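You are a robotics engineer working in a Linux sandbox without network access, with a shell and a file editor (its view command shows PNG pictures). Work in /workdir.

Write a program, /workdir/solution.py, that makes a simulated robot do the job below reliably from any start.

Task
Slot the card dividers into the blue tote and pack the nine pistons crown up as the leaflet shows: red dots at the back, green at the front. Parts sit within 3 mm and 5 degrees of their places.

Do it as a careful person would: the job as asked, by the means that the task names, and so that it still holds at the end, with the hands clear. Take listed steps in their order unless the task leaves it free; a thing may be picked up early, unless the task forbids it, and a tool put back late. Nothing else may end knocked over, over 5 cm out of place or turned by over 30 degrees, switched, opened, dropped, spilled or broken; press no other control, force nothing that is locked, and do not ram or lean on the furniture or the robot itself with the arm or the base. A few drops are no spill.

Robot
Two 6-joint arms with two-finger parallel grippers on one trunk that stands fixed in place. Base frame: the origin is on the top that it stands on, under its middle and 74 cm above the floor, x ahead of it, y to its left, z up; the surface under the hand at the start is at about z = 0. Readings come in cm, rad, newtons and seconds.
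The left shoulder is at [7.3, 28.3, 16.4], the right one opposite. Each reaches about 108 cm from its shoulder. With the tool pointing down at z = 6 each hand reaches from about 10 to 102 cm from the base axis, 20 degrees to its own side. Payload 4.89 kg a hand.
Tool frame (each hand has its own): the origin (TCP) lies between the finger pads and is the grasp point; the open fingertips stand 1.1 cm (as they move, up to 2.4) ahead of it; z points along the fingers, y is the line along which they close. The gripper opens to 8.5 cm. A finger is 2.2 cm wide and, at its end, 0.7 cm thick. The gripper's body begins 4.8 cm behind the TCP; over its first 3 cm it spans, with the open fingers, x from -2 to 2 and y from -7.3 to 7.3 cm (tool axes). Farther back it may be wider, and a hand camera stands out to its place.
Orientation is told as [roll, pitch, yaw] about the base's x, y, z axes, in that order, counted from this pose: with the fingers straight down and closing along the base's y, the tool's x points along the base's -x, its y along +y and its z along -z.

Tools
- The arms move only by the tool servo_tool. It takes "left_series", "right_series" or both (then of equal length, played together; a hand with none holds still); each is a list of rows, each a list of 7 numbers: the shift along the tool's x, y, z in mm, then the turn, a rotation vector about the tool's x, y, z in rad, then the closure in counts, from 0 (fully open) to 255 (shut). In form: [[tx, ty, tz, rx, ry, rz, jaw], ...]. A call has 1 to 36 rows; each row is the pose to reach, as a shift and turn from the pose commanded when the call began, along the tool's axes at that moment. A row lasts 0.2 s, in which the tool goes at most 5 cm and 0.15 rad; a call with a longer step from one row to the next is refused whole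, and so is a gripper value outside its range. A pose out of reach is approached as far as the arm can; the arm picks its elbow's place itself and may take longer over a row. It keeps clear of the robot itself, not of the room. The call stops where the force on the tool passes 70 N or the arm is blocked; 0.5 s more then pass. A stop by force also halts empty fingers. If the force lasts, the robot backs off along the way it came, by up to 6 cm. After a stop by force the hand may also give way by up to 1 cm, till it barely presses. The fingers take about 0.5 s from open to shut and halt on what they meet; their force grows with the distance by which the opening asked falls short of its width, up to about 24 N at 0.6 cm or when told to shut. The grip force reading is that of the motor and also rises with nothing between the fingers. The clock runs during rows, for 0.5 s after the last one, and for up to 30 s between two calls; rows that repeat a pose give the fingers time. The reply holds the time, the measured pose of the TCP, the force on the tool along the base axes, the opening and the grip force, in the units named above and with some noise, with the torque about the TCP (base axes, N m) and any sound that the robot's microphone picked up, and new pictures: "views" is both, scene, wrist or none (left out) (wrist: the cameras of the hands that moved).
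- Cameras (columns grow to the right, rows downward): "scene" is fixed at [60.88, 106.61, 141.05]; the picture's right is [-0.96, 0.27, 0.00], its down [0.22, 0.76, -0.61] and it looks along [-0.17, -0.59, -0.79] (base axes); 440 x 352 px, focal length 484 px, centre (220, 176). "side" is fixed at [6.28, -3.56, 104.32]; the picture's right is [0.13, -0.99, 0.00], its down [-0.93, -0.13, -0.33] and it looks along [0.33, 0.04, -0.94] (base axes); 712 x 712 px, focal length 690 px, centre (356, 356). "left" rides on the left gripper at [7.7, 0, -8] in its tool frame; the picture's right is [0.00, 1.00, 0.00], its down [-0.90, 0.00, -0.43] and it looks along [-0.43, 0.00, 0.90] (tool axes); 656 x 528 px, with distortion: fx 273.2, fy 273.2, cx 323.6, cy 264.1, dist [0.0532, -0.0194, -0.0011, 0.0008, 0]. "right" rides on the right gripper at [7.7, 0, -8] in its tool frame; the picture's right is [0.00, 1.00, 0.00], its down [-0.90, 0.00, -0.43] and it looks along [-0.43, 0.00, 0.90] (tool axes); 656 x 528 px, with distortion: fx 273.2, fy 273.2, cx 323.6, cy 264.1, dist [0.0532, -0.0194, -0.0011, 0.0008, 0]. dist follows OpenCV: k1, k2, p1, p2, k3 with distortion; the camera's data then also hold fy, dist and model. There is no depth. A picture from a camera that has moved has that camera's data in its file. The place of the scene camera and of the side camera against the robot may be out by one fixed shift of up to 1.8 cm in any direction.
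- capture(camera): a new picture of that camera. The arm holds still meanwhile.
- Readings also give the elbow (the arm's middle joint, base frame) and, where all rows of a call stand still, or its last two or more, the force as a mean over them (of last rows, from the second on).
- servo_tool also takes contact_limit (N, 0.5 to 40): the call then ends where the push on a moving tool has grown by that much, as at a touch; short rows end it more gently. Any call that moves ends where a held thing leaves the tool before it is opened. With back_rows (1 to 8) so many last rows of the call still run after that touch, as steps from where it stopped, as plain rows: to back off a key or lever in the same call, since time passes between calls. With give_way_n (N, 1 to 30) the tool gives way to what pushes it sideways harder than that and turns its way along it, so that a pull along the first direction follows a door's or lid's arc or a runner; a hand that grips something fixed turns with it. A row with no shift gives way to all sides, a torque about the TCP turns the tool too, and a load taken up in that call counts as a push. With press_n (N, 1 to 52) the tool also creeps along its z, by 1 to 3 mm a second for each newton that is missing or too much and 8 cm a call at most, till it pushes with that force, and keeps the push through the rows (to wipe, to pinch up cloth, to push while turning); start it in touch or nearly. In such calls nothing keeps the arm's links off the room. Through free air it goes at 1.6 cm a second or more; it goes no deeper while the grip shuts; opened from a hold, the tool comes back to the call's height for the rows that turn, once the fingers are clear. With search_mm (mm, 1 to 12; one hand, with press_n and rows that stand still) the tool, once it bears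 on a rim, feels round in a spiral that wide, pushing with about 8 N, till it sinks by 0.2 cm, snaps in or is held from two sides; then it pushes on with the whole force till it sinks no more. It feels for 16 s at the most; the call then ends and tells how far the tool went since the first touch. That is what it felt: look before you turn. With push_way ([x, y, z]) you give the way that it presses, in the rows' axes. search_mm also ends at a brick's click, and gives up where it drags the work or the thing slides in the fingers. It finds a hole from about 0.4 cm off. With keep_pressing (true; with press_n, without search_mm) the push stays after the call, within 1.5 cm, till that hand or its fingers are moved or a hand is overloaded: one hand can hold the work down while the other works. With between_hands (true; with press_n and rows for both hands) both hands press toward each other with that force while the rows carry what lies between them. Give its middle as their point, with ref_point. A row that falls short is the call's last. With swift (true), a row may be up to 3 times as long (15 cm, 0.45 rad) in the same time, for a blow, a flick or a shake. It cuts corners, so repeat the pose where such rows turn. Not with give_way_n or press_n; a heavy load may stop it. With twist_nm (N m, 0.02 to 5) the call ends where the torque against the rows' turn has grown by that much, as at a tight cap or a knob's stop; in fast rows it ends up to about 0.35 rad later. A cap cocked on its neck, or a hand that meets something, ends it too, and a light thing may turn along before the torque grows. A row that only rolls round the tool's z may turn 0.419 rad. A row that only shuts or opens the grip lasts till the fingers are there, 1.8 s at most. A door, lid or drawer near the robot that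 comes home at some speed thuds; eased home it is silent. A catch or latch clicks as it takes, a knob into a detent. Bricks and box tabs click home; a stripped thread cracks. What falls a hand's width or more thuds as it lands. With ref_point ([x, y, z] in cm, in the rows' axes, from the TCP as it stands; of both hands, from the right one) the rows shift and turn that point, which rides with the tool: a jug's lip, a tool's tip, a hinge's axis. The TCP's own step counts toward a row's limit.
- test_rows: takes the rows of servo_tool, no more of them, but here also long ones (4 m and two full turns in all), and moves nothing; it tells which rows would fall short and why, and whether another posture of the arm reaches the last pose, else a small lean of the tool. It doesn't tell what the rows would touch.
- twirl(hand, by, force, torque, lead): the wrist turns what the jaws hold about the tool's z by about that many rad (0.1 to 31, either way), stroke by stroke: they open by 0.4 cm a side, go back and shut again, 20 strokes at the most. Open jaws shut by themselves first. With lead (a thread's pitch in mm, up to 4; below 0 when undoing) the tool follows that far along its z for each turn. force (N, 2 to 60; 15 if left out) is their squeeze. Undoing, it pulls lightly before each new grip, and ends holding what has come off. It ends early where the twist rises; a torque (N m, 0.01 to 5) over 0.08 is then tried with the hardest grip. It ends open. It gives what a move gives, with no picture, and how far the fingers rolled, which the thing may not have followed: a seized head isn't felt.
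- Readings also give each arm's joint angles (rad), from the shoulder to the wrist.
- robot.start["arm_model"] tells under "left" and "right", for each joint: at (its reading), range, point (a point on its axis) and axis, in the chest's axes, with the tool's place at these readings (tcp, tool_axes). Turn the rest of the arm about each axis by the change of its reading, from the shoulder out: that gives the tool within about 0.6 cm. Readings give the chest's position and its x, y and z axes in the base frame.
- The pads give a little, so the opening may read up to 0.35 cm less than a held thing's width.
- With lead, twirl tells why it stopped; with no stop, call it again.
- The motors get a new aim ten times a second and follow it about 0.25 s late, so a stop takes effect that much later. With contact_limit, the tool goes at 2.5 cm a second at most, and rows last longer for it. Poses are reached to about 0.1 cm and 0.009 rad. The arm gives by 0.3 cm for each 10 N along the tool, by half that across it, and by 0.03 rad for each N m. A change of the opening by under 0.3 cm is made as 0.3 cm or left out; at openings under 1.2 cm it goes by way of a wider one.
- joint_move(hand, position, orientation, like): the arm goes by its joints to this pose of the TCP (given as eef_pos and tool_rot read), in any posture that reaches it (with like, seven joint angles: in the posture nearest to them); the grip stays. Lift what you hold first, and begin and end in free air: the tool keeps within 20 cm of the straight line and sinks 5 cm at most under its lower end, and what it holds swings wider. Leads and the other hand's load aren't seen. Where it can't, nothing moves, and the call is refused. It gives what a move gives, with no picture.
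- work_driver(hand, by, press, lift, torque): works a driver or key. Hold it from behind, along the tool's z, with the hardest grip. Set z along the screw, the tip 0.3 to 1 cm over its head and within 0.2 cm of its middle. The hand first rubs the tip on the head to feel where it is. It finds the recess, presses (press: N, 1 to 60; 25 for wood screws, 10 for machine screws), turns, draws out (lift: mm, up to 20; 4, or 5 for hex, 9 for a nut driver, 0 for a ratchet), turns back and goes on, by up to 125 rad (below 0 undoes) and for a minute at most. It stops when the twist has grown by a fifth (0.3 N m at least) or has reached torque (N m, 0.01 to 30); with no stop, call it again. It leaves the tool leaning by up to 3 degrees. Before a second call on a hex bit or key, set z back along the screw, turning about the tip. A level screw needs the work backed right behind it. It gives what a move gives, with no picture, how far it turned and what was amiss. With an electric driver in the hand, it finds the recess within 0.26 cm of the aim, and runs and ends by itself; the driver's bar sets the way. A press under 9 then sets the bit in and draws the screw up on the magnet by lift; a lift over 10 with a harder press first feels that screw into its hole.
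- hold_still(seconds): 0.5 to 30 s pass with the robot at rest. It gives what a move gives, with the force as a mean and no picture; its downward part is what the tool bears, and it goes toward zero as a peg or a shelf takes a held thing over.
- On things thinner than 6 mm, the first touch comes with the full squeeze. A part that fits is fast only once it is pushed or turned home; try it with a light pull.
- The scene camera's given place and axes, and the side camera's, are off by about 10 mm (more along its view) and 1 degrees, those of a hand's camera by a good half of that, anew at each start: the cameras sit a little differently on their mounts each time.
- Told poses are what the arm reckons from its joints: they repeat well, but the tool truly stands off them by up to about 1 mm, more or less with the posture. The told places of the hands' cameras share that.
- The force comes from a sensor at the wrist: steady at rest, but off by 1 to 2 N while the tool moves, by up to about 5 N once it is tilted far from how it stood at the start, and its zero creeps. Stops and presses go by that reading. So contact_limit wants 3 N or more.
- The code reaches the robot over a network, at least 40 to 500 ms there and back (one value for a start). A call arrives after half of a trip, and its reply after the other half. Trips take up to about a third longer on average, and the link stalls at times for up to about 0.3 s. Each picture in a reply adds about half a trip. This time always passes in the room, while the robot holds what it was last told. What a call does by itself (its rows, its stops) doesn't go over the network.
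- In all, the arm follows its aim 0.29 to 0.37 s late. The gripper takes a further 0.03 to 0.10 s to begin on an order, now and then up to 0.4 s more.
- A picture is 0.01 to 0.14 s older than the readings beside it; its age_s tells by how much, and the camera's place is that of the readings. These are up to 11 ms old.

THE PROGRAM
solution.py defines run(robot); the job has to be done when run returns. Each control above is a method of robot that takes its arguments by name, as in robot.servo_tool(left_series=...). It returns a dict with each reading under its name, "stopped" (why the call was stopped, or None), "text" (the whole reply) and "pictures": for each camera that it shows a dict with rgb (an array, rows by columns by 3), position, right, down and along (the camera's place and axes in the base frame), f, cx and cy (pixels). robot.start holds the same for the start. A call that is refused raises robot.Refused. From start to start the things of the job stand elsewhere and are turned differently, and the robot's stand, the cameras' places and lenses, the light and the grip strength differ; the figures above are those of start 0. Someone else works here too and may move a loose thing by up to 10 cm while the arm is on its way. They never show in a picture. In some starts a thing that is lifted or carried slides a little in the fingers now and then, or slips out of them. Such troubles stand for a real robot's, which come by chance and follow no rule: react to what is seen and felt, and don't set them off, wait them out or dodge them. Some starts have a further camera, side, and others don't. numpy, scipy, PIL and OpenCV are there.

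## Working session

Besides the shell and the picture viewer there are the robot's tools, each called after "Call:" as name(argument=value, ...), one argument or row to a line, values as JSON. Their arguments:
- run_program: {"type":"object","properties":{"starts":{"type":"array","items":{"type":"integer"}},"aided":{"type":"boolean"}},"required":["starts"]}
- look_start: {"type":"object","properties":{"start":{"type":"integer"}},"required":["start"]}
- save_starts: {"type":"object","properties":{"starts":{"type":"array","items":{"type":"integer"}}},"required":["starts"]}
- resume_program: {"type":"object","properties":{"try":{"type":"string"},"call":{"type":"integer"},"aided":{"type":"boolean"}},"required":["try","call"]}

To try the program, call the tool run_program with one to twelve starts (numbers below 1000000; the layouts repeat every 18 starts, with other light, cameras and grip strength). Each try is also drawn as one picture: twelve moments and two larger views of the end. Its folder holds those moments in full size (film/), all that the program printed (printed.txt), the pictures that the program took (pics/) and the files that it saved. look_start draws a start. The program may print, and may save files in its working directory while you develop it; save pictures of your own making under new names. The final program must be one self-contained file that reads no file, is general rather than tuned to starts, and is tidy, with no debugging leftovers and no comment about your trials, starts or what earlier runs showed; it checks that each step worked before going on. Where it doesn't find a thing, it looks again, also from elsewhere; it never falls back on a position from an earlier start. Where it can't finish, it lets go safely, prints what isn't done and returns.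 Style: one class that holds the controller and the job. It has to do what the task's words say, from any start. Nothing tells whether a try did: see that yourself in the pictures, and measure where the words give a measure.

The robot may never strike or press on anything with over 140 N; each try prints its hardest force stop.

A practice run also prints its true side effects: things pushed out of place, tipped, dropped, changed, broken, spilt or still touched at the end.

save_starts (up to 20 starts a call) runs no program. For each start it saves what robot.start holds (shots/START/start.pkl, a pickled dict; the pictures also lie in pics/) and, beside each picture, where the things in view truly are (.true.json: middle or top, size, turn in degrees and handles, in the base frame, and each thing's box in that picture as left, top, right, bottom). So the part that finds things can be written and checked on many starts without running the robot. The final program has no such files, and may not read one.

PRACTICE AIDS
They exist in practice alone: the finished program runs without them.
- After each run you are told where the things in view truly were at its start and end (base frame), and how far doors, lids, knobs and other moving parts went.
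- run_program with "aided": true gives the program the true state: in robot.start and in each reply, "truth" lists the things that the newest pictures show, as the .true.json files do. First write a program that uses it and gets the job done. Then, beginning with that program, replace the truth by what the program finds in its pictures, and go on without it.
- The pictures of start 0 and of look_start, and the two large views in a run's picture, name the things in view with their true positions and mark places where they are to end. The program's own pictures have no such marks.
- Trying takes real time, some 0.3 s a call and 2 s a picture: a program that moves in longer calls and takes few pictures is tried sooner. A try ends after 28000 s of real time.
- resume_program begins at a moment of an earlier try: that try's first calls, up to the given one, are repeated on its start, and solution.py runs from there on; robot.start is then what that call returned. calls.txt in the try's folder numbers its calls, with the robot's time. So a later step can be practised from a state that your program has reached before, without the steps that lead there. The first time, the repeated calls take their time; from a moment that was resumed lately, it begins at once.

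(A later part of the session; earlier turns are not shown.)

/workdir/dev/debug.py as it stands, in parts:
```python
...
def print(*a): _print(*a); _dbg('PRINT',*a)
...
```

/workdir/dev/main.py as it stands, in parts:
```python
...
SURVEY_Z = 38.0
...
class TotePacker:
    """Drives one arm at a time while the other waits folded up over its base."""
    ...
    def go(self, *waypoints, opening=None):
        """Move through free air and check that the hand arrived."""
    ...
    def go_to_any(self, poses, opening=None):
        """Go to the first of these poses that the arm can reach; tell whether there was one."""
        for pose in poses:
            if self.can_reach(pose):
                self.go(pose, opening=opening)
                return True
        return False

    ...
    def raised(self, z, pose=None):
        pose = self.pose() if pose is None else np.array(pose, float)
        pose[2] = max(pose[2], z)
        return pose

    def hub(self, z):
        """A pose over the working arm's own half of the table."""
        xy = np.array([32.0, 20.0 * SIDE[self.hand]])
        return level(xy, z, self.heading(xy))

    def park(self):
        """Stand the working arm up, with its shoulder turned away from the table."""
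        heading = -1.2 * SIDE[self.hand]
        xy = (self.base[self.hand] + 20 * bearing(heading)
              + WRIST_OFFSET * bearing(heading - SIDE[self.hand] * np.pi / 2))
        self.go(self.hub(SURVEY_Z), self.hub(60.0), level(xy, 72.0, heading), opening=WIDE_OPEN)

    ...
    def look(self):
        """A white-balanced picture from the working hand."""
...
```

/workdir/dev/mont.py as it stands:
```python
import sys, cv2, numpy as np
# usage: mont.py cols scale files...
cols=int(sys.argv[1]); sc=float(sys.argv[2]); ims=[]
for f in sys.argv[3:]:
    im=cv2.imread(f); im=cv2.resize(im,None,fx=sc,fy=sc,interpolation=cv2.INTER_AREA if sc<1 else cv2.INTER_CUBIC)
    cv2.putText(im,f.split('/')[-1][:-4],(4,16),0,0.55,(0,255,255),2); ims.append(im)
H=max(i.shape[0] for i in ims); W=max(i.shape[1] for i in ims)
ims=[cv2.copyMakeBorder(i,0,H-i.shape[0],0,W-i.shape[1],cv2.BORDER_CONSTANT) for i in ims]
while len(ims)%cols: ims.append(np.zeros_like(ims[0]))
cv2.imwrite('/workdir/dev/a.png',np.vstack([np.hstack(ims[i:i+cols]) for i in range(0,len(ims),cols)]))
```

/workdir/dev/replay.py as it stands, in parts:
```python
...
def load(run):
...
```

Call:
run_program(
  starts=[1,2,3,4,5,6,7,8],
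  aided=true,
)

```text
start 1: the program ran to its end; ended at 448 s after 191 calls; force stops 0; side effects: none; picture: runs/008_start1/film.png
truly, at the start (base frame, cm): blue piston tote middle [33.3, 4.5, 1.9], turned -81.0 degrees; card divider middle [34.7, 30.9, 2.3], turned -90.0 degrees; card divider middle [34.7, 27.3, 2.3], turned -90.0 degrees; card divider middle [34.7, 23.7, 2.3], turned -90.0 degrees; card divider middle [34.7, 20.1, 2.3], turned -90.0 degrees; red-dot piston middle [19.7, -14.1, 2.4], turned -87.0 degrees; red-dot piston middle [42.0, 41.6, 2.4], turned -107.0 degrees; red-dot piston middle [17.9, -32.5, 2.4], turned 64.0 degrees; yellow-dot piston middle [36.7, -21.5, 2.4], turned 51.0 degrees; yellow-dot piston middle [47.9, -17.7, 2.4], turned 102.0 degrees; yellow-dot piston middle [32.0, 41.5, 2.4], turned 22.0 degrees; green-dot piston middle [37.7, -11.6, 2.4], turned -169.0 degrees; green-dot piston middle [47.1, -29.9, 2.4], turned -127.0 degrees; green-dot piston middle [20.7, -23.6, 2.4], turned -100.0 degrees; tote leaflet middle [62.7, 3.4, 13.3], turned -91.0 degrees; divider rest middle [34.7, 25.5, 1.0], turned -90.0 degrees
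truly, at the end (base frame, cm): blue piston tote middle [33.3, 4.6, 1.9], turned -81.0 degrees; card divider middle [36.5, 5.2, 2.1], turned -171.0 degrees; card divider middle [30.2, 4.1, 2.1], turned -171.0 degrees; card divider middle [32.8, 7.8, 2.1], turned -81.0 degrees; card divider middle [33.8, 1.5, 2.1], turned -81.0 degrees; red-dot piston middle [38.7, 11.9, 2.8], turned -78.0 degrees; red-dot piston middle [39.7, 5.6, 2.8], turned -113.0 degrees; red-dot piston middle [40.6, -0.7, 2.8], turned 148.0 degrees; yellow-dot piston middle [33.3, 4.7, 2.8], turned 60.0 degrees; yellow-dot piston middle [34.3, -1.7, 2.8], turned 111.0 degrees; yellow-dot piston middle [32.0, 41.5, 2.4], turned 22.0 degrees; green-dot piston middle [37.7, -11.6, 2.4], turned -169.0 degrees; green-dot piston middle [47.1, -29.9, 2.4], turned -127.0 degrees; green-dot piston middle [20.7, -23.6, 2.4], turned -100.0 degrees; divider rest middle [34.7, 25.5, 1.0], turned -91.0 degrees; tote leaflet middle [62.7, 3.4, 13.3], turned -91.0 degrees
rror: a move was stopped: stopped in row 9 (left hand): the arm was blocked; the commanded pose is now the measured one

real time 211 cpu 6 calls 191

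start 2: the program ran to its end; ended at 189 s after 100 calls; force stops 0; side effects: none; picture: runs/008_start2/film.png
truly, at the start (base frame, cm): blue piston tote middle [28.7, -4.8, 1.9], turned -89.0 degrees; card divider middle [29.7, 20.9, 2.3], turned -90.0 degrees; card divider middle [29.7, 17.3, 2.3], turned -90.0 degrees; card divider middle [29.7, 13.7, 2.3], turned -90.0 degrees; card divider middle [29.7, 10.1, 2.3], turned -90.0 degrees; red-dot piston middle [20.2, -21.6, 2.4], turned 123.0 degrees; red-dot piston middle [35.7, 29.2, 2.4], turned -58.0 degrees; red-dot piston middle [20.6, -42.5, 2.4], turned 16.0 degrees; yellow-dot piston middle [31.7, -31.5, 2.4], turned 51.0 degrees; yellow-dot piston middle [40.8, -27.5, 2.4], turned 86.0 degrees; yellow-dot piston middle [11.2, 28.3, 2.4], turned 134.0 degrees; green-dot piston middle [31.8, -21.5, 2.4], turned -165.0 degrees; green-dot piston middle [32.8, -43.5, 2.4], turned -109.0 degrees; green-dot piston middle [9.4, -18.9, 2.4], turned -43.0 degrees; tote leaflet middle [55.7, -2.7, 13.3], turned -90.0 degrees; divider rest middle [29.7, 15.5, 1.0], turned -90.0 degrees
truly, at the end (base frame, cm): 
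n refer
    raise RuntimeError("the fingers have not taken the part")
RuntimeError: the fingers have not taken the part

real time 99 cpu 3 calls 100

start 3: the program ran to its end; ended at 594 s after 260 calls; force stops 0; side effects: none; picture: runs/008_start3/film.png
truly, at the start (base frame, cm): blue piston tote middle [28.8, -0.9, 1.9], turned -85.0 degrees; card divider middle [33.8, 25.5, 2.3], turned -90.0 degrees; card divider middle [33.8, 21.9, 2.3], turned -90.0 degrees; card divider middle [33.8, 18.3, 2.3], turned -90.0 degrees; card divider middle [33.8, 14.7, 2.3], turned -90.0 degrees; red-dot piston middle [27.2, -16.5, 2.4], turned -89.0 degrees; red-dot piston middle [38.8, 37.2, 2.4], turned -71.0 degrees; red-dot piston middle [14.9, -26.5, 2.4], turned -20.0 degrees; yellow-dot piston middle [36.7, -26.5, 2.4], turned 51.0 degrees; yellow-dot piston middle [46.6, -21.9, 2.4], turned 92.0 degrees; yellow-dot piston middle [24.3, 38.5, 2.4], turned 119.0 degrees; green-dot piston middle [38.5, -16.6, 2.4], turned -170.0 degrees; green-dot piston middle [26.0, -36.6, 2.4], turned -108.0 degrees; green-dot piston middle [23.4, -25.4, 2.4], turned -84.0 degrees; tote leaflet middle [60.3, 7.6, 13.3], turned -90.0 degrees; divider rest middle [33.8, 20.1, 1.0], turned -90.0 degrees
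truly, at the end (base frame, cm): blue piston tote middle [28.8, -1.0, 1.9], turned -84.0 degrees; card divider middle [32.0, -0.6, 2.1], turned -174.0 degrees; card divider middle [25.6, -1.3, 2.1], turned -174.0 degrees; card divider middle [28.5, 2.2, 2.1], turned -84.0 degrees; card divider middle [29.1, -4.1, 2.1], turned -84.0 degrees; red-dot piston middle [34.6, 6.0, 2.8], turned -99.0 degrees; red-dot piston middle [35.1, -0.3, 2.8], turned -65.0 degrees; red-dot piston middle [35.8, -6.7, 2.8], turned 60.0 degrees; yellow-dot piston middle [28.8, -1.0, 2.8], turned 57.0 degrees; yellow-dot piston middle [29.5, -7.3, 2.8], turned 98.0 degrees; yellow-dot piston middle [28.2, 5.4, 2.8], turned 124.0 degrees; green-dot piston middle [23.1, -8.0, 2.8], turned -165.0 degrees; green-dot piston middle [22.4, -1.6, 2.8], turned -103.0 degrees; green-dot piston middle [23.4, -25.4, 2.4], turned -84.0 degrees
n pick_piston
    raise RuntimeError(f"no {colour} piston could be taken")
RuntimeError: no green piston could be taken

real time 283 cpu 11 calls 260

start 4: the program ran to its end; ended at 590 s after 255 calls; force stops 0; side effects: none; picture: runs/008_start4/film.png
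truly, at the start (base frame, cm): blue piston tote middle [31.7, -6.7, 1.9], turned -97.0 degrees; card divider middle [29.4, 20.1, 2.3], turned -89.0 degrees; card divider middle [29.5, 16.5, 2.3], turned -89.0 degrees; card divider middle [29.6, 12.9, 2.3], turned -89.0 degrees; card divider middle [29.7, 9.3, 2.3], turned -89.0 degrees; red-dot piston middle [13.2, -18.8, 2.4], turned -105.0 degrees; red-dot piston middle [39.0, 31.1, 2.4], turned -63.0 degrees; red-dot piston middle [12.8, -29.1, 2.4], turned -30.0 degrees; yellow-dot piston middle [36.6, -32.7, 2.4], turned 59.0 degrees; yellow-dot piston middle [40.2, -23.1, 2.4], turned 96.0 degrees; yellow-dot piston middle [11.1, 26.0, 2.4], turned 155.0 degrees; green-dot piston middle [30.9, -23.9, 2.4], turned -180.0 degrees; green-dot piston middle [23.6, -41.2, 2.4], turned 155.0 degrees; green-dot piston middle [24.4, -32.5, 2.4], turned -95.0 degrees; tote leaflet middle [56.8, 0.3, 13.3], turned -87.0 degrees; divider rest middle [29.5, 14.7, 1.0], turned -89.0 degrees
truly, at the end (base frame, cm): blue piston tote middle [31.7, -6.7, 1.9], turned -97.0 degrees; card divider middle [34.9, -7.1, 2.1], turned 173.0 degrees; card divider middle [28.6, -6.3, 2.1], turned 173.0 degrees; card divider middle [32.1, -3.6, 2.1], turned -97.0 degrees; card divider middle [31.3, -9.9, 2.1], turned -97.0 degrees; red-dot piston middle [38.9, -1.2, 2.8], turned -113.0 degrees; red-dot piston middle [38.1, -7.4, 2.8], turned -70.0 degrees; red-dot piston middle [37.3, -13.8, 2.8], turned 24.0 degrees; yellow-dot piston middle [31.8, -6.7, 2.8], turned 67.0 degrees; yellow-dot piston middle [31.0, -13.0, 2.8], turned 88.0 degrees; yellow-dot piston middle [32.6, -0.4, 2.8], turned 118.0 degrees; green-dot piston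 middle [24.6, -12.3, 2.8], turned -171.0 degrees; green-dot piston middle [26.2, 0.4, 2.8], turned 148.0 degrees; green-dot piston middle [25.4, -5.9, 2.8], turned -103.0 degrees; divider rest middle [29.5, 14.8, 1.0], turned -89.0 degrees; tote leaflet middle [56.8, 0.3, 13.3], turned -87.0 degrees
real time 280 cpu 9 calls 255

start 5: the program ran to its end; ended at 95 s after 56 calls; force stops 0; side effects: none; picture: runs/008_start5/film.png
truly, at the start (base frame, cm): blue piston tote middle [28.6, 0.3, 1.9], turned -93.0 degrees; card divider middle [34.7, 25.9, 2.3], turned -90.0 degrees; card divider middle [34.7, 22.3, 2.3], turned -90.0 degrees; card divider middle [34.7, 18.7, 2.3], turned -90.0 degrees; card divider middle [34.7, 15.1, 2.3], turned -90.0 degrees; red-dot piston middle [20.0, -18.0, 2.4], turned -90.0 degrees; red-dot piston middle [45.6, 34.5, 2.4], turned -30.0 degrees; red-dot piston middle [22.3, -35.8, 2.4], turned -172.0 degrees; yellow-dot piston middle [36.7, -26.5, 2.4], turned 51.0 degrees; yellow-dot piston middle [46.3, -22.9, 2.4], turned 75.0 degrees; yellow-dot piston middle [20.1, 35.3, 2.4], turned 123.0 degrees; green-dot piston middle [36.6, -16.9, 2.4], turned 171.0 degrees; green-dot piston middle [46.9, -35.6, 2.4], turned -170.0 degrees; green-dot piston middle [20.0, -25.6, 2.4], turned -79.0 degrees; tote leaflet middle [62.1, -2.8, 13.3], turned -91.0 degrees; divider rest middle [34.7, 20.5, 1.0], turned -90.0 degrees
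truly, at the end (base frame, cm): blue piston tote middle [28.6, 0.3, 1.9], turned -93.0 degrees; card divider middle [34.7, 26.0, 2.3], turned -90.0 degrees; card divider middle [34.7, 22.4, 2.3], turned -90.0 degrees; card divider middle [34.7, 18.8, 2.3], turned -90.0 degrees; card divider middle [28.4, -2.9, 2.1], turned -93.0 degrees; red-dot piston middle [20.0, -18.0, 2.4], turned -90.0 degrees; red-dot piston middle [45.6, 34.5, 2.4], turned -30.0 degrees; red-dot piston middle [22.3, -35.8, 2.4], turned -172.0 degrees; yellow-dot piston middle [36.7, -26.5, 2.4], turned 51.0 degrees; yellow-dot piston middle [46.3, -22.9, 2.4], turned 75.0 degrees; yellow-dot piston middle [20.1, 35.3, 2.4], turned 123.0 degrees; green-dot piston middle [36.6, -16.9, 2.4], turned 171.0 degrees; green-dot piston middle [46.9, -35.6, 2.4], turned -170.0 degrees; green-dot piston middle [20.0, -25.6, 2.4], turned -79.0 degrees; divider rest middle [34.7, 20.6, 1.0], turned -90.0 degrees; tote leaflet middle [62.1, -2.8, 13.3], turned -91.0 degrees
ove was stopped: stopped in row 5 (left hand): the held thing left the tool; the commanded pose is now the measured one

real time 47 cpu 2 calls 56

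start 6: the program ran to its end; ended at 184 s after 92 calls; force stops 0; side effects: none; picture: runs/008_start6/film.png
truly, at the start (base frame, cm): blue piston tote middle [24.1, -5.9, 1.9], turned 85.0 degrees; card divider middle [29.7, 20.9, 2.3], turned -90.0 degrees; card divider middle [29.7, 17.3, 2.3], turned -90.0 degrees; card divider middle [29.7, 13.7, 2.3], turned -90.0 degrees; card divider middle [29.7, 10.1, 2.3], turned -90.0 degrees; red-dot piston middle [23.0, -22.6, 2.4], turned -97.0 degrees; red-dot piston middle [39.8, 31.8, 2.4], turned -69.0 degrees; red-dot piston middle [22.3, -44.9, 2.4], turned -17.0 degrees; yellow-dot piston middle [33.4, -31.5, 2.4], turned 60.0 degrees; yellow-dot piston middle [40.8, -20.1, 2.4], turned 132.0 degrees; yellow-dot piston middle [18.0, 32.3, 2.4], turned 171.0 degrees; green-dot piston middle [32.1, -21.4, 2.4], turned -173.0 degrees; green-dot piston middle [36.7, -40.7, 2.4], turned -120.0 degrees; green-dot piston middle [14.0, -22.2, 2.4], turned -104.0 degrees; tote leaflet middle [57.7, -8.5, 13.3], turned -91.0 degrees; divider rest middle [29.7, 15.5, 1.0], turned -90.0 degrees
truly, at the end (base frame, cm): blue piston tote middle [24.0, -5.9, 1.9], turned 85.0 degrees; card divider middle [29.3, 18.3, 3.6], turned -98.0 degrees; card divider middle [27.2, -6.2, 2.1], turned 175.0 degrees; card divider middle [23.8, -9.1, 2.1], turned -95.0 degrees; card divider middle [24.3, -2.8, 2.1], turned -95.0 degrees; red-dot piston middle [23.0, -22.6, 2.4], turned -97.0 degrees; red-dot piston middle [39.8, 31.8, 2.4], turned -69.0 degrees; red-dot piston middle [22.3, -44.9, 2.4], turned -17.0 degrees; yellow-dot piston middle [33.4, -31.5, 2.4], turned 60.0 degrees; yellow-dot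 piston middle [40.8, -20.1, 2.4], turned 132.0 degrees; yellow-dot piston middle [18.0, 32.3, 2.4], turned 171.0 degrees; green-dot piston middle [32.1, -21.4, 2.4], turned -173.0 degrees; green-dot piston middle [36.7, -40.7, 2.4], turned -120.0 degrees; green-dot piston middle [14.0, -22.2, 2.4], turned -104.0 degrees; divider rest middle [29.7, 15.3, 1.0], turned -90.0 degrees; tote leaflet middle [57.7, -8.5, 13.3], turned -91.0 degrees
ove was stopped: stopped in row 7 (left hand): the held thing left the tool; the commanded pose is now the measured one

real time 88 cpu 3 calls 92

start 7: the program ran to its end; ended at 177 s after 90 calls; force stops 0; side effects: tote divider0 is still touched; picture: runs/008_start7/film.png
truly, at the start (base frame, cm): blue piston tote middle [29.8, -0.4, 1.9], turned -88.0 degrees; card divider middle [34.7, 25.9, 2.3], turned -90.0 degrees; card divider middle [34.7, 22.3, 2.3], turned -90.0 degrees; card divider middle [34.7, 18.7, 2.3], turned -90.0 degrees; card divider middle [34.7, 15.1, 2.3], turned -90.0 degrees; red-dot piston middle [21.9, -16.8, 2.4], turned -72.0 degrees; red-dot piston middle [51.9, 35.3, 2.4], turned 16.0 degrees; red-dot piston middle [21.3, -37.4, 2.4], turned 21.0 degrees; yellow-dot piston middle [36.7, -26.5, 2.4], turned 51.0 degrees; yellow-dot piston middle [45.4, -6.5, 2.4], turned -83.0 degrees; yellow-dot piston middle [17.3, 28.5, 2.4], turned 143.0 degrees; green-dot piston middle [34.4, -16.9, 2.4], turned -73.0 degrees; green-dot piston middle [45.6, -32.2, 2.4], turned -116.0 degrees; green-dot piston middle [17.4, -25.5, 2.4], turned -86.0 degrees; tote leaflet middle [62.5, -0.3, 13.3], turned -89.0 degrees; divider rest middle [34.7, 20.5, 1.0], turned -90.0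 degrees
truly, at the end (base frame, cm): blue piston tote middle [29.6, -0.5, 1.9], turned -87.0 degrees; card divider middle [32.8, -0.4, 5.0], turned -178.0 degrees; card divider middle [26.4, -0.7, 2.1], turned -177.0 degrees; card divider middle [29.4, 2.7, 2.1], turned -87.0 degrees; card divider middle [29.7, -3.7, 2.1], turned -87.0 degrees; red-dot piston middle [21.9, -16.8, 2.4], turned -72.0 degrees; red-dot piston middle [51.9, 35.3, 2.4], turned 16.0 degrees; red-dot piston middle [21.3, -37.4, 2.4], turned 21.0 degrees; yellow-dot piston middle [36.7, -26.5, 2.4], turned 51.0 degrees; yellow-dot piston middle [45.4, -6.5, 2.4], turned -83.0 degrees; yellow-dot piston middle [17.3, 28.5, 2.4], turned 143.0 degrees; green-dot piston middle [34.4, -16.9, 2.4], turned -73.0 degrees; green-dot piston middle [45.6, -32.2, 2.4], turned -116.0 degrees; green-dot piston middle [17.4, -25.5, 2.4], turned -86.0 degrees; divider rest middle [34.7, 20.5, 1.0], turned -90.0 degrees; tote leaflet middle [62.5, -0.3, 13.3], turned -89.0 degrees
 "solution.py", line 648, in slot_divider
    raise RuntimeError("the divider jammed")
RuntimeError: the divider jammed

real time 95 cpu 4 calls 90

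start 8: the program ran to its end; ended at 108 s after 51 calls; force stops 0; side effects: none; picture: runs/008_start8/film.png
truly, at the start (base frame, cm): blue piston tote middle [20.4, 9.4, 1.9], turned -86.0 degrees; card divider middle [24.7, 35.9, 2.3], turned -90.0 degrees; card divider middle [24.7, 32.3, 2.3], turned -90.0 degrees; card divider middle [24.7, 28.7, 2.3], turned -90.0 degrees; card divider middle [24.7, 25.1, 2.3], turned -90.0 degrees; red-dot piston middle [16.9, -5.6, 2.4], turned -177.0 degrees; red-dot piston middle [40.7, 36.9, 2.4], turned -15.0 degrees; red-dot piston middle [11.4, -26.6, 2.4], turned -9.0 degrees; yellow-dot piston middle [26.7, -16.5, 2.4], turned 51.0 degrees; yellow-dot piston middle [35.9, 0.6, 2.4], turned 89.0 degrees; yellow-dot piston middle [20.6, 45.8, 2.4], turned 143.0 degrees; green-dot piston middle [26.9, -6.9, 2.4], turned 154.0 degrees; green-dot piston middle [36.4, -22.2, 2.4], turned -97.0 degrees; green-dot piston middle [8.5, -11.5, 2.4], turned -93.0 degrees; tote leaflet middle [52.0, -1.2, 13.3], turned -90.0 degrees; divider rest middle [24.7, 30.5, 1.0], turned -90.0 degrees
truly, at the end (base frame, cm): blue piston tote middle [20.4, 9.4, 1.9], turned -86.0 degrees; card divider middle [24.7, 36.0, 2.3], turned -90.0 degrees; card divider middle [24.7, 32.4, 2.3], turned -90.0 degrees; card divider middle [24.7, 28.8, 2.3], turned -90.0 degrees; card divider middle [20.7, 6.2, 2.1], turned -86.0 degrees; red-dot piston middle [16.9, -5.6, 2.4], turned -177.0 degrees; red-dot piston middle [40.7, 36.9, 2.4], turned -15.0 degrees; red-dot piston middle [11.4, -26.6, 2.4], turned -9.0 degrees; yellow-dot piston middle [26.7, -16.5, 2.4], turned 51.0 degrees; yellow-dot piston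 middle [35.9, 0.6, 2.4], turned 89.0 degrees; yellow-dot piston middle [20.6, 45.8, 2.4], turned 143.0 degrees; green-dot piston middle [26.9, -6.9, 2.4], turned 154.0 degrees; green-dot piston middle [36.4, -22.2, 2.4], turned -97.0 degrees; green-dot piston middle [8.5, -11.5, 2.4], turned -93.0 degrees; divider rest middle [24.7, 30.6, 1.0], turned -90.0 degrees; tote leaflet middle [52.0, -1.2, 13.3], turned -90.0 degrees
  raise RuntimeError(f"the {self.hand} hand fell short of its goal")
RuntimeError: the left hand fell short of its goal

real time 47 cpu 2 calls 51
```

```bash
cd /workdir; for k in 1 2 3 5 6 7 8; do echo "=== $k"; grep -v '^ *File\|^    [a-z~^]\|^Traceback\|^ *[~^]' runs/008_start$k/debug.txt | tail -9 | cut -c1-230; done
```

```text
=== 1
   [177] feel: False short [0.026 0.033 0.059 0.007 0.002 0.002] [0.2, -0.9, 0.3] [0.13, 0.05, 0.03]
   [179] refer: [-0.056  0.045 -0.87  -0.009 -0.    -0.002] bias [ 0.051 -0.006 -0.064 -0.    -0.008  0.   ] 5.56 err [-0.07  0.03  0.  ] yellow 0
   [182] measure_tote: [33.234  4.659  0.155]
   [182] see_held: right yellow [-0.021  0.059 -0.877 -0.006 -0.    -0.002] 5.56 err [-0.06  0.01  0.03] yellow 1
   [184] feel: True short [ 0.031 -0.008  0.394  0.003 -0.    -0.005] [-0.3, -0.9, 0.8] [0.11, -0.01, 0.01]
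   !! 191 servo_tool stopped in row 9 (left hand): the arm was blocked; the commanded pose is now the measured one
RuntimeError: a move was stopped: stopped in row 9 (left hand): the arm was blocked; the commanded pose is now the measured one

PRINT real time 211 cpu 6 calls 191
=== 2
   [89] see_held: left card [ 1.094 -0.023  0.368  0.008  0.019 -0.001] 0.27 err [-0.02 -0.07  0.11] card d 180
   [91] feel: False short [-0.014  0.001  0.021 -0.003 -0.001 -0.001] [0.5, 0.5, 0.4] [-0.08, 0.0, 0.03]
   [92] feel: True short [-0.005  0.031  0.431 -0.005 -0.003 -0.001] [0.7, 0.3, 0.9] [-0.05, 0.14, 0.03]
   [98] feel: False short [ 0.032 -0.026 -0.051 -0.002 -0.003 -0.001] [1.1, 0.4, -0.3] [-0.04, 0.17, 0.02]
   [100] refer raised the fingers have not taken the part
              2 * PISTON_RADIUS, [0.5, 0.1, 0.3, 0.005, 0.05, 0])
RuntimeError: the fingers have not taken the part

PRINT real time 99 cpu 3 calls 100
=== 3
   [223] refer: [-0.037  0.042 -0.85   0.002  0.002  0.008] bias [ 0.085 -0.005 -0.11  -0.001 -0.004  0.   ] 5.57 err [-0.06  0.04 -0.  ] green- 0
   [226] measure_tote: [28.809 -0.989  0.095]
   [226] see_held: left green [ 0.001  0.043 -0.892 -0.001 -0.01   0.008] 5.57 err [ 0.02 -0.05  0.02] green- 0
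   [228] feel: True short [ 0.024 -0.015  0.408  0.001 -0.005  0.002] [-0.2, 0.3, 0.5] [-0.07, -0.07, 0.02]
   [245] survey: [('g', 23.4, -25.3)] [33.763 18.719  4.     0.     0.     0.001]
   [257] survey: [('g', 23.4, -25.3)] [33.763 18.719  4.     0.     0.     0.001]
RuntimeError: no green piston could be taken

PRINT real time 283 cpu 11 calls 260
=== 5
   [45] feel: False short [ 0.001 -0.022 -0.016 -0.005  0.    -0.004] [0.1, 0.3, 0.2] [-0.03, 0.0, 0.03]
   [46] feel: False short [-0.019 -0.02   0.044  0.004  0.     0.004] [0.3, 0.2, 0.3] [-0.05, 0.01, 0.0]
   [50] see_dividers: [([34.72, 26.1, -0.0], False), ([34.7, 22.52, -0.0], False), ([34.68, 18.86, -0.0], True)]
   [53] feel: False short [ 0.032 -0.067  0.04   0.003  0.001  0.001] [0.0, 0.2, 0.3] [-0.02, -0.01, 0.01]
   [55] refer: [ 0.988  0.065  0.271  0.006 -0.001  0.001] bias [ 0.072  0.004  0.304  0.     0.036 -0.001] 0.29 err [-0.03  0.07  0.  ] card d 0
   !! 56 servo_tool stopped in row 5 (left hand): the held thing left the tool; the commanded pose is now the measured one
RuntimeError: a move was stopped: stopped in row 5 (left hand): the held thing left the tool; the commanded pose is now the measured one

PRINT real time 47 cpu 2 calls 56
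=== 6
   [81] feel: True short [ 0.02  -0.032  0.399 -0.003  0.     0.   ] [-0.8, 0.5, 0.9] [-0.06, -0.1, 0.0]
   [85] see_dividers: [([29.69, 20.6, -0.0], False)]
   [88] feel: False short [ 0.02   0.047  0.07  -0.002  0.002 -0.001] [-1.3, 0.4, 0.1] [-0.05, -0.17, 0.02]
   [90] refer: [ 0.983 -0.087  0.232 -0.001 -0.002 -0.002] bias [ 0.041  0.017 -0.356 -0.01   0.047  0.001] 0.28 err [-0.04 -0.03 -0.  ] card d 180
   !! 92 servo_tool stopped in row 7 (left hand): the held thing left the tool; the commanded pose is now the measured one
   [92] measure_tote raised a move was stopped: stopped in row 7 (left hand): the held thing left the tool; the commanded pose is now the measured one
RuntimeError: a move was stopped: stopped in row 7 (left hand): the held thing left the tool; the commanded pose is now the measured one

PRINT real time 88 cpu 3 calls 92
=== 7
   [80] see_dividers: [([34.63, 25.94, 0.0], False)]
   [83] feel: False short [ 0.041  0.019  0.     0.004 -0.002  0.003] [-0.1, 0.5, -0.2] [-0.06, -0.01, 0.02]
   [85] refer: [ 0.953  0.018  0.297 -0.004  0.003  0.004] bias [ 0.021 -0.008 -0.038  0.007  0.015 -0.   ] 0.28 err [-0.06 -0.   -0.  ] card d 180
   [88] measure_tote: [29.519 -0.537  0.05 ]
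   [88] see_held: left card [ 0.991  0.03   0.024 -0.013 -0.004  0.004] 0.28 err [ 0.03  0.02 -0.31] card d 180
   [90] feel: True short [ 0.059  0.018  0.27   0.003 -0.029 -0.002] [-0.6, 1.4, -0.1] [-0.01, -0.07, 0.01]
RuntimeError: the divider jammed

PRINT real time 95 cpu 4 calls 90
=== 8
   [40] refer: [0.968 0.032 0.278 0.01  0.002 0.002] bias [-0.074  0.057 -0.594 -0.016 -0.003 -0.001] 0.27 err [0.09 0.04 0.  ] card d 0
   [43] measure_tote: [20.484  9.434  0.069]
   [43] see_held: left card [1.145 0.01  0.517 0.018 0.034 0.005] 0.27 err [0.16 0.06 0.27] card d 0
   [45] feel: False short [-0.041 -0.057 -0.05   0.001 -0.002  0.004] [0.8, -0.4, -0.2] [0.05, 0.09, 0.0]
   [46] feel: True short [ 0.079 -0.039  0.4    0.001  0.     0.004] [0.5, -0.1, 0.4] [0.01, 0.11, 0.02]
   [50] see_dividers: [([24.77, 28.88, -0.0], True)]
RuntimeError: the left hand fell short of its goal

PRINT real time 47 cpu 2 calls 51
```

```bash
cd /workdir/dev && cat > t8.py <<'EOF'
import pickle,numpy as np,sys
def show(run,ns,keys=('eef_pos','tool_rot','_force','opening','joint angles','elbow')):
    log=pickle.load(open('/workdir/runs/'+run+'/log.pkl','rb'))
    for n,name,kw,r in log:
        if n in ns and name not in('capture',):
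            if name=='test_rows': print(n,name,r['text'][:200]); continue
            hand=[k for k in kw if 'series' in k][0].split('_')[0]
            print(n,name,hand,len(kw[hand+'_series']),{k[len(hand)+1:]:v for k,v in r.items() if k.startswith(hand) and any(k.endswith(x) for x in keys) and 'mean' not in k})
            tail=r['text'].split('chest axes')[1].split('\n',1)[1:]
            if tail: print('     ',tail)
if __name__=='__main__':
    show(sys.argv[1],list(map(int,sys.argv[2:])))
EOF
python t8.py 008_start1 187 188 189 190 191; python t8.py 008_start5 54 56;python t8.py 008_start6 91 92; python t8.py 008_start8 48 49 51; python t8.py 008_start2 99; ls ../runs/008_start1/film ../runs/008_start6/film | head -40
```

```text
187 servo_tool right 36 {'eef_pos': [1.31, -18.45, 71.81], 'tool_rot': [-0.002, 0.0, 1.189], 'force': [0.1, -0.7, -0.4], 'opening': 8.52, 'grasp_force': 0.0, 'joint angles': [1.176, -0.058, 0.0, 0.38, 0.323, 1.573, -0.012], 'elbow': [4.38, -43.99, 58.8]}
188 servo_tool right 3 {'eef_pos': [0.85, -18.44, 71.99], 'tool_rot': [0.0, 0.002, 1.197], 'force': [0.1, -0.4, -0.1], 'opening': 8.52, 'grasp_force': 0.0, 'joint angles': [1.197, -0.042, 0.0, 0.351, 0.307, 1.571, 0.0], 'elbow': [4.7, -43.4, 58.89]}
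189 servo_tool left 25 {'eef_pos': [31.97, 19.98, 38.0], 'tool_rot': [0.003, 0.0, -0.302], 'force': [0.8, -0.3, 0.9], 'opening': 8.48, 'grasp_force': 0.1, 'joint angles': [0.3, -0.417, 0.0, 1.81, 1.393, 1.574, -0.002], 'elbow': [-10.69, 46.39, 55.32]}
190 test_rows every row is in reach
191 servo_tool left 15 {'eef_pos': [31.87, 31.4, 24.11], 'tool_rot': [-0.016, 0.007, -0.423], 'force': [0.7, -0.7, 1.2], 'opening': 7.2, 'grasp_force': 0.1, 'joint angles': [-0.119, -0.611, 0.0, 2.251, 1.628, 1.562, -0.541], 'elbow': [-18.11, 38.42, 51.2]}
      ['hardest press of base, trunk or arm so far: 55 N\nstops so far: 1\nstopped in row 9 (left hand): the arm was blocked; the commanded pose is now the measured one']
54 servo_tool left 3 {'eef_pos': [33.68, 18.79, 3.73], 'tool_rot': [0.003, 0.001, -0.002], 'force': [0.1, 0.2, 0.3], 'opening': 0.29, 'grasp_force': 17.1, 'joint angles': [0.319, -0.01, 0.0, 2.491, 2.478, 1.574, 0.319], 'elbow': [5.41, 41.5, 58.92]}
56 servo_tool left 6 {'eef_pos': [33.65, 18.8, 12.45], 'tool_rot': [0.002, 0.0, 0.0], 'force': [-0.2, 0.3, -0.2], 'opening': 0.0, 'grasp_force': 18.2, 'joint angles': [0.319, -0.223, 0.0, 2.367, 2.142, 1.574, 0.319], 'elbow': [-3.19, 44.32, 57.81]}
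      ['stopped in row 5 (left hand): the held thing left the tool; the commanded pose is now the measured one']
91 servo_tool left 6 {'eef_pos': [28.66, 20.66, 12.42], 'tool_rot': [0.005, 0.002, -0.004], 'force': [-0.9, -0.5, -1.0], 'opening': 0.28, 'grasp_force': 33.6, 'joint angles': [0.314, -0.386, 0.0, 2.466, 2.077, 1.574, 0.309], 'elbow': [-9.39, 46.32, 55.78]}
      ['head pan, tilt: [-0.15, 1.136]']
92 servo_tool left 22 {'eef_pos': [27.57, 14.56, 12.91], 'tool_rot': [0.004, 0.002, -0.381], 'force': [-1.0, 0.4, -0.4], 'opening': 0.0, 'grasp_force': 28.4, 'joint angles': [0.513, -0.267, 0.0, 2.381, 2.11, 1.574, 0.134], 'elbow': [-4.11, 46.92, 57.41]}
      ['head pan, tilt: [-0.15, 1.136]\nstopped in row 7 (left hand): the held thing left the tool; the commanded pose is now the measured one']
48 servo_tool left 6 {'eef_pos': [19.76, 6.17, 12.54], 'tool_rot': [-0.009, -0.002, 0.061], 'force': [0.2, -0.2, -0.2], 'opening': 1.59, 'grasp_force': 0.0, 'joint angles': [0.845, -0.164, 0.0, 2.32, 2.164, 1.567, 0.906], 'elbow': [0.91, 46.69, 58.31]}
49 servo_tool left 10 {'eef_pos': [27.16, 23.22, 15.91], 'tool_rot': [-0.004, 0.004, 0.168], 'force': [0.3, -0.7, 0.5], 'opening': 8.53, 'grasp_force': 0.0, 'joint angles': [0.229, -0.552, 0.0, 2.447, 1.894, 1.566, 0.396], 'elbow': [-15.91, 46.41, 52.59]}
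51 servo_tool left 7 {'eef_pos': [23.99, 28.52, 8.47], 'tool_rot': [-0.002, 0.0, 0.014], 'force': [-0.3, -0.1, 0.3], 'opening': 1.84, 'grasp_force': 0.0, 'joint angles': [0.002, -0.712, 0.0, 2.7, 1.988, 1.569, 0.016], 'elbow': [-21.78, 41.4, 48.61]}
99 servo_tool left 3 {'eef_pos': [35.69, 29.2, 5.52], 'tool_rot': [-0.002, -0.003, -0.786], 'force': [1.0, 0.4, -0.4], 'opening': 4.43, 'grasp_force': 0.1, 'joint angles': [-0.024, -0.178, 0.0, 2.564, 2.388, 1.567, -0.81], 'elbow': [-1.52, 41.1, 58.2]}
../runs/008_start1/film:
00_0s.png
01_34s.png
02_51s.png
03_77s.png
04_104s.png
05_127s.png
06_159s.png
07_187s.png
08_234s.png
09_305s.png
10_363s.png
11_448s.png

../runs/008_start6/film:
00_0s.png
01_18s.png
02_33s.png
03_48s.png
04_63s.png
05_77s.png
06_97s.png
07_109s.png
08_123s.png
09_141s.png
10_171s.png
11_184s.png
```

View /workdir/runs/008_start1/film.png

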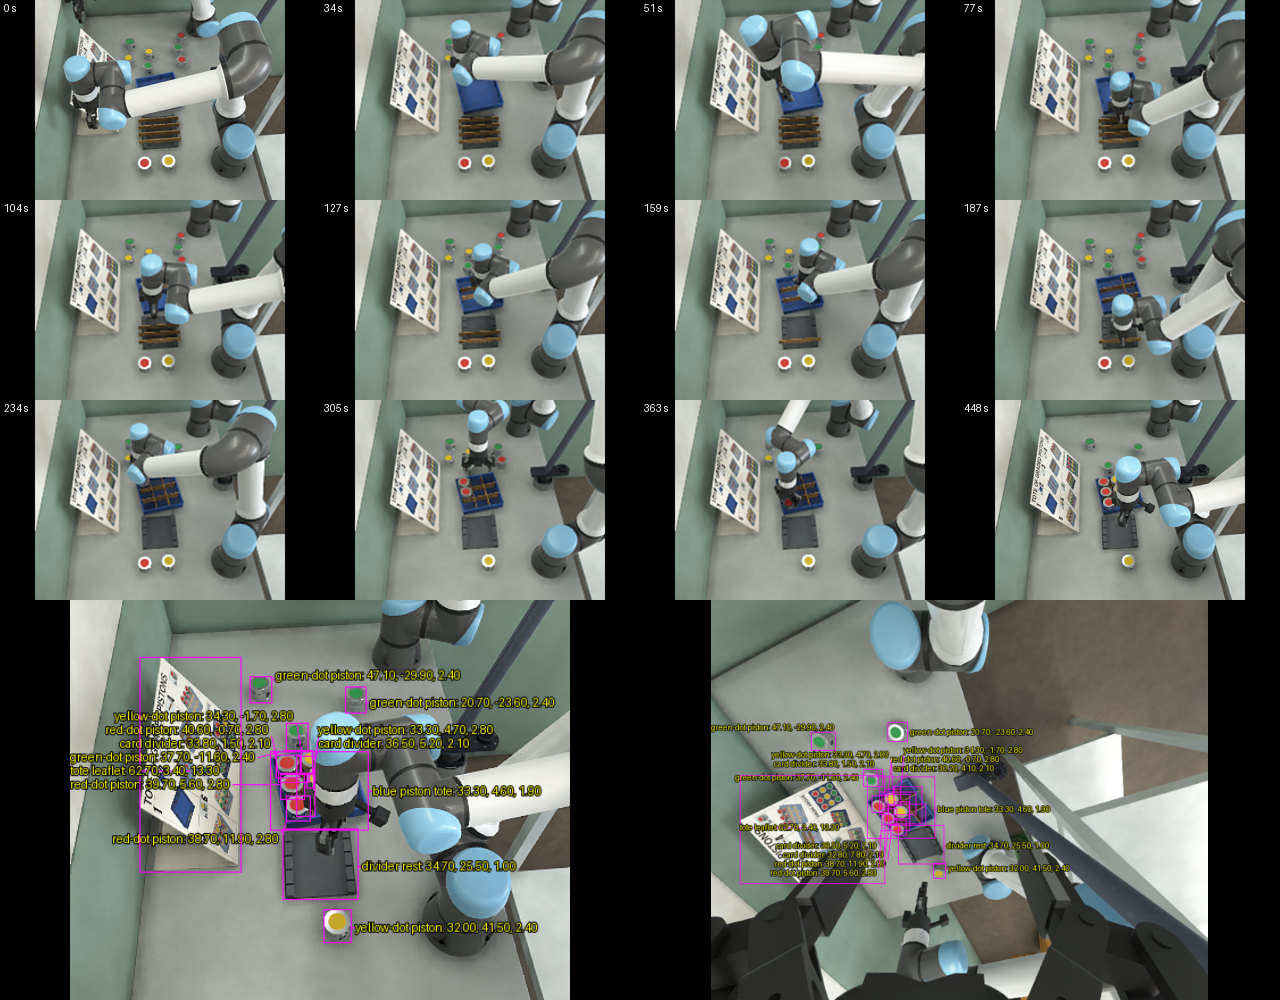

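View /workdir/runs/008_start6/film.png

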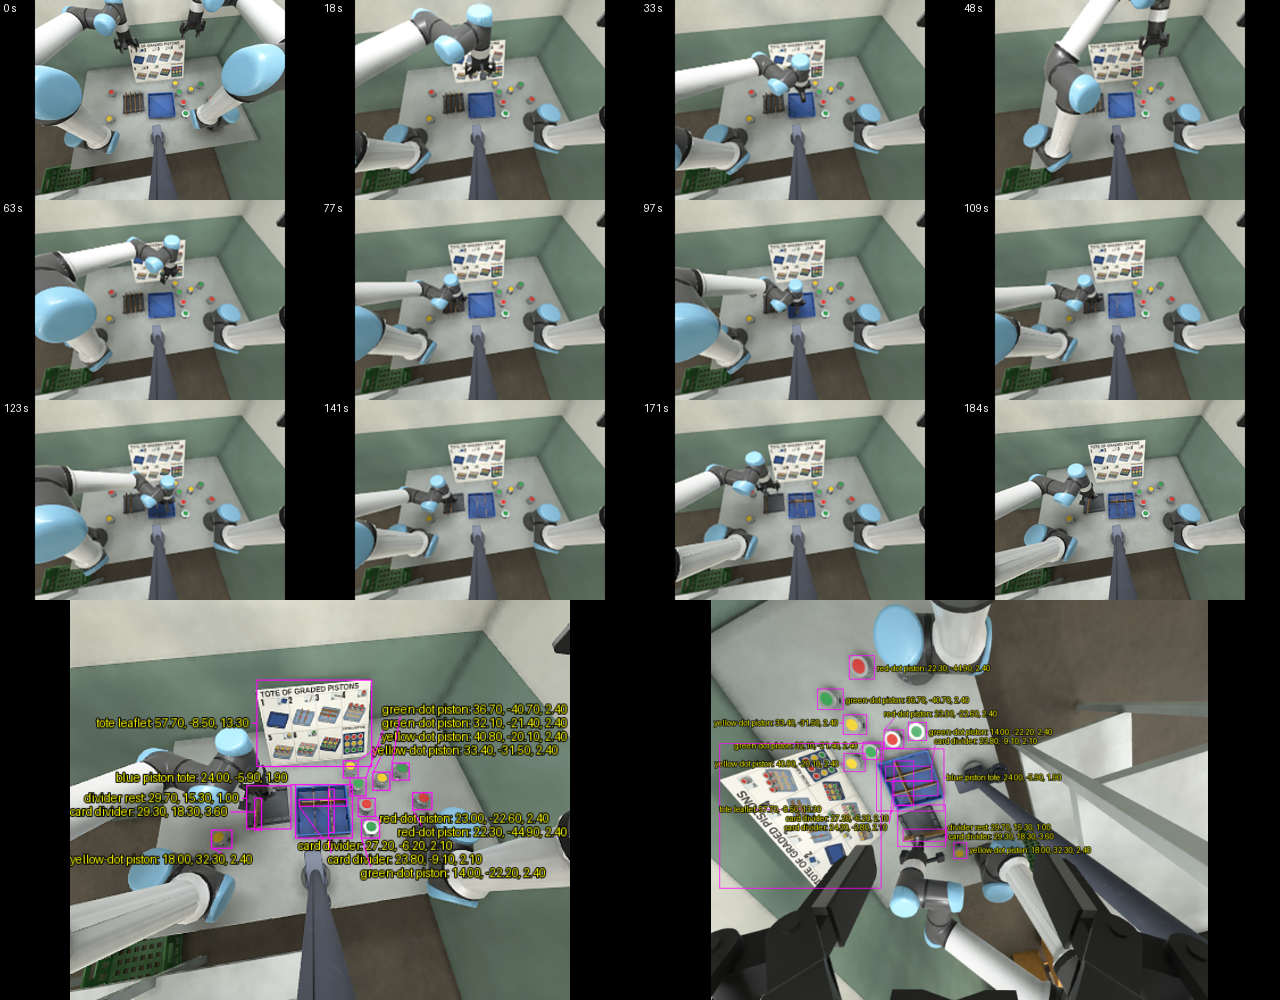

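```bash
cd /workdir && python - <<'EOF'
import pickle,numpy as np
np.set_printoptions(precision=2,suppress=True,linewidth=200)
s=pickle.load(open('shots/0/start.pkl','rb'))
for h in ('left','right'):
    m=s['arm_model'][h]
    for k,v in m.items(): print(h,k,np.array(v).tolist() if k!='axis' else np.round(v,2).tolist())
import json,glob
for k in range(18):
    f=glob.glob(f'shots/{k}/pics/*scene.true.json')
    if not f: print(k,None); continue
    T={}
    for g in glob.glob(f'shots/{k}/pics/*.true.json'):
        for t in json.load(open(g))['things']: T[t['name']]=t
    print(k,[(n[:8],T[n]['centre'][:2],T[n]['yaw']) for n in ('blue piston tote','divider rest','tote leaflet') if n in T], T.get('divider rest',{}).get('size'))
EOF
cat > dev/e4.py <<'EOF'
def _run(self):
    for self.hand in ("left", "right"):
        self.go(self.raised(SURVEY_Z))
    self.park()
    self.hand="left"
    self.go(self.hub(45))
    for p in ([38,16,45,0,1.0,0.0],[38,-10,45,0,1.0,-0.3],[46,30,45,0,1.0,0.1],[40,10,60,0,1.0,0.0],[40,-10,45,0,0.7,0.9],[55,-10,45,0,0.7,0.9]):
        if self.go_to_any([np.array(p,float)]): self.look()
    self.robot.capture(camera='scene')
TotePacker.run=_run
EOF
cat dev/main.py dev/debug.py dev/e4.py > solution.py
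```

```text
left at [-0.09093, 0.22323, 0.0, 1.42925, 1.6523, 1.57097, -0.09058]
left range [[-2.96706, 2.96706], [-1.65806, 1.95477], [0.0, 0.0], [0.03491, 2.86234], [-1.15192, 4.76475], [-2.96706, 2.96706], [-3.05433, 3.05433]]
left point [[6.0, 42.0, 0.0], [7.25, 28.26, 0.0], [7.25, 28.26, 0.0], [15.43, 42.16, 41.45], [54.34, 45.7, 38.25], [55.49, 33.05, 38.25], [65.45, 33.96, 28.25]]
left axis [[0.0, 0.0, -1.0], [-0.09, 1.0, 0.0], [0.0, 0.0, 0.0], [-0.09, 1.0, 0.0], [0.09, -1.0, 0.0], [1.0, 0.09, -0.0], [0.0, -0.0, 1.0]]
left slides [False, False, False, False, False, False, False]
left tcp [65.44, 33.97, 14.04]
left tool_axes [[-1.0, -0.0002, 0.0002], [-0.0002, 1.0, 0.0002], [-0.0002, 0.0002, -1.0]]
right at [0.15359, 0.12758, 0.0, 1.5584, 1.68651, 1.57027, 0.15341]
right range [[-2.96706, 2.96706], [-1.65806, 1.95477], [0.0, 0.0], [0.03491, 2.86234], [-1.15192, 4.76475], [-2.96706, 2.96706], [-3.05433, 3.05433]]
right point [[6.0, -42.0, 0.0], [3.89, -28.36, 0.0], [3.89, -28.36, 0.0], [11.23, -40.48, 42.16], [49.72, -34.52, 37.65], [47.77, -21.97, 37.65], [57.66, -20.43, 27.66]]
right axis [[0.0, 0.0, 1.0], [-0.15, 0.99, 0.0], [0.0, 0.0, 0.0], [-0.15, 0.99, 0.0], [0.15, -0.99, 0.0], [-0.99, -0.15, -0.0], [0.0, 0.0, -1.0]]
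right slides [False, False, False, False, False, False, False]
right tcp [57.66, -20.43, 13.45]
right tool_axes [[-1.0, -0.0002, -0.0004], [-0.0002, 1.0, 0.0005], [0.0004, 0.0005, -1.0]]
0 [('blue pis', [28.2, -0.1], -86.0), ('divider ', [34.7, 20.5], -90.0), ('tote lea', [62.8, -3.9], -92.0)] [16.4, 16.0, 1.9]
1 [('blue pis', [33.3, 4.5], -81.0), ('divider ', [34.7, 25.5], -90.0), ('tote lea', [62.7, 3.4], -91.0)] [16.4, 16.0, 1.9]
2 [('blue pis', [28.7, -4.8], -89.0), ('divider ', [29.7, 15.5], -90.0), ('tote lea', [55.7, -2.7], -90.0)] [16.4, 16.0, 1.9]
3 [('blue pis', [28.8, -0.9], -85.0), ('divider ', [33.8, 20.1], -90.0), ('tote lea', [60.3, 7.6], -90.0)] [16.4, 16.0, 1.9]
4 [('blue pis', [31.7, -6.7], -97.0), ('divider ', [29.5, 14.7], -89.0), ('tote lea', [56.8, 0.3], -87.0)] [16.4, 16.0, 1.9]
5 [('blue pis', [28.6, 0.3], -93.0), ('divider ', [34.7, 20.5], -90.0), ('tote lea', [62.1, -2.8], -91.0)] [16.4, 16.0, 1.9]
6 [('blue pis', [24.1, -5.9], 85.0), ('divider ', [29.7, 15.5], -90.0), ('tote lea', [57.7, -8.5], -91.0)] [16.4, 16.0, 1.9]
7 [('blue pis', [29.8, -0.4], -88.0), ('divider ', [34.7, 20.5], -90.0), ('tote lea', [62.5, -0.3], -89.0)] [16.4, 16.0, 1.9]
8 [('blue pis', [20.4, 9.4], -86.0), ('divider ', [24.7, 30.5], -90.0), ('tote lea', [52.0, -1.2], -90.0)] [16.4, 16.0, 1.9]
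9 [('blue pis', [30.4, 0.1], -85.0), ('divider ', [34.7, 20.5], -90.0), ('tote lea', [60.7, -0.7], -88.0)] [16.4, 16.0, 1.9]
10 None
11 [('blue pis', [34.6, -1.0], -86.0), ('divider ', [34.9, 20.4], -90.0), ('tote lea', [61.9, 2.1], -93.0)] [16.4, 16.0, 1.9]
12 [('blue pis', [26.3, 5.5], -91.0), ('divider ', [29.7, 25.5], -90.0), ('tote lea', [55.9, 0.8], -92.0)] [16.4, 16.0, 1.9]
13 [('blue pis', [29.2, -0.3], -86.0), ('tote lea', [56.4, 3.4], -90.0)] None
14 [('blue pis', [31.3, 0.1], -90.0), ('divider ', [28.0, 20.2], -91.0), ('tote lea', [61.1, 1.5], -90.0)] [16.4, 16.0, 1.9]
15 None
16 [('blue pis', [30.5, 0.0], -91.0), ('divider ', [34.7, 20.5], -90.0), ('tote lea', [61.2, -7.0], -88.0)] [16.4, 16.0, 1.9]
17 [('blue pis', [36.3, -0.6], -90.0), ('divider ', [34.7, 20.5], -90.0), ('tote lea', [63.6, -1.0], -90.0)] [16.4, 16.0, 1.9]
```

Call:
run_program(
  starts=[1],
)

```text
start 1: the program ran to its end; ended at 37 s after 20 calls; force stops 0; side effects: none; picture: runs/009_start1/film.png
truly, at the start (base frame, cm): blue piston tote middle [33.3, 4.5, 1.9], turned -81.0 degrees; card divider middle [34.7, 30.9, 2.3], turned -90.0 degrees; card divider middle [34.7, 27.3, 2.3], turned -90.0 degrees; card divider middle [34.7, 23.7, 2.3], turned -90.0 degrees; card divider middle [34.7, 20.1, 2.3], turned -90.0 degrees; red-dot piston middle [19.7, -14.1, 2.4], turned -87.0 degrees; red-dot piston middle [42.0, 41.6, 2.4], turned -107.0 degrees; red-dot piston middle [17.9, -32.5, 2.4], turned 64.0 degrees; yellow-dot piston middle [36.7, -21.5, 2.4], turned 51.0 degrees; yellow-dot piston middle [47.9, -17.7, 2.4], turned 102.0 degrees; yellow-dot piston middle [32.0, 41.5, 2.4], turned 22.0 degrees; green-dot piston middle [37.7, -11.6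, 2.4], turned -169.0 degrees; green-dot piston middle [47.1, -29.9, 2.4], turned -127.0 degrees; green-dot piston middle [20.7, -23.6, 2.4], turned -100.0 degrees; tote leaflet middle [62.7, 3.4, 13.3], turned -91.0 degrees; divider rest middle [34.7, 25.5, 1.0], turned -90.0 degrees
truly, at the end (base frame, cm): blue piston tote middle [33.3, 4.5, 1.9], turned -81.0 degrees; card divider middle [34.7, 30.9, 2.3], turned -90.0 degrees; card divider middle [34.7, 27.3, 2.3], turned -90.0 degrees; card divider middle [34.7, 23.7, 2.3], turned -90.0 degrees; card divider middle [34.7, 20.1, 2.3], turned -90.0 degrees; red-dot piston middle [19.7, -14.1, 2.4], turned -87.0 degrees; red-dot piston middle [42.0, 41.6, 2.4], turned -107.0 degrees; red-dot piston middle [17.9, -32.5, 2.4], turned 64.0 degrees; yellow-dot piston middle [36.7, -21.5, 2.4], turned 51.0 degrees; yellow-dot piston middle [47.9, -17.7, 2.4], turned 102.0 degrees; yellow-dot piston middle [32.0, 41.5, 2.4], turned 22.0 degrees; green-dot piston middle [37.7, -11.6, 2.4], turned -169.0 degrees; green-dot piston middle [47.1, -29.9, 2.4], turned -127.0 degrees; green-dot piston middle [20.7, -23.6, 2.4], turned -100.0 degrees; tote leaflet middle [62.7, 3.4, 13.3], turned -91.0 degrees
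real time 13 cpu 1 calls 20
```

```bash
cd /workdir && ls runs/009_start1/pics; python dev/mont.py 3 1 $(ls runs/009_start1/pics/*left.png | grep -v 000_)
```

```text
000_left.json
000_left.png
000_right.json
000_right.png
000_scene.json
000_scene.png
000_side.json
000_side.png
010_left.json
010_left.png
015_left.json
015_left.png
020_left.json
020_left.png
023_left.json
023_left.png
024_scene.json
024_scene.png
```

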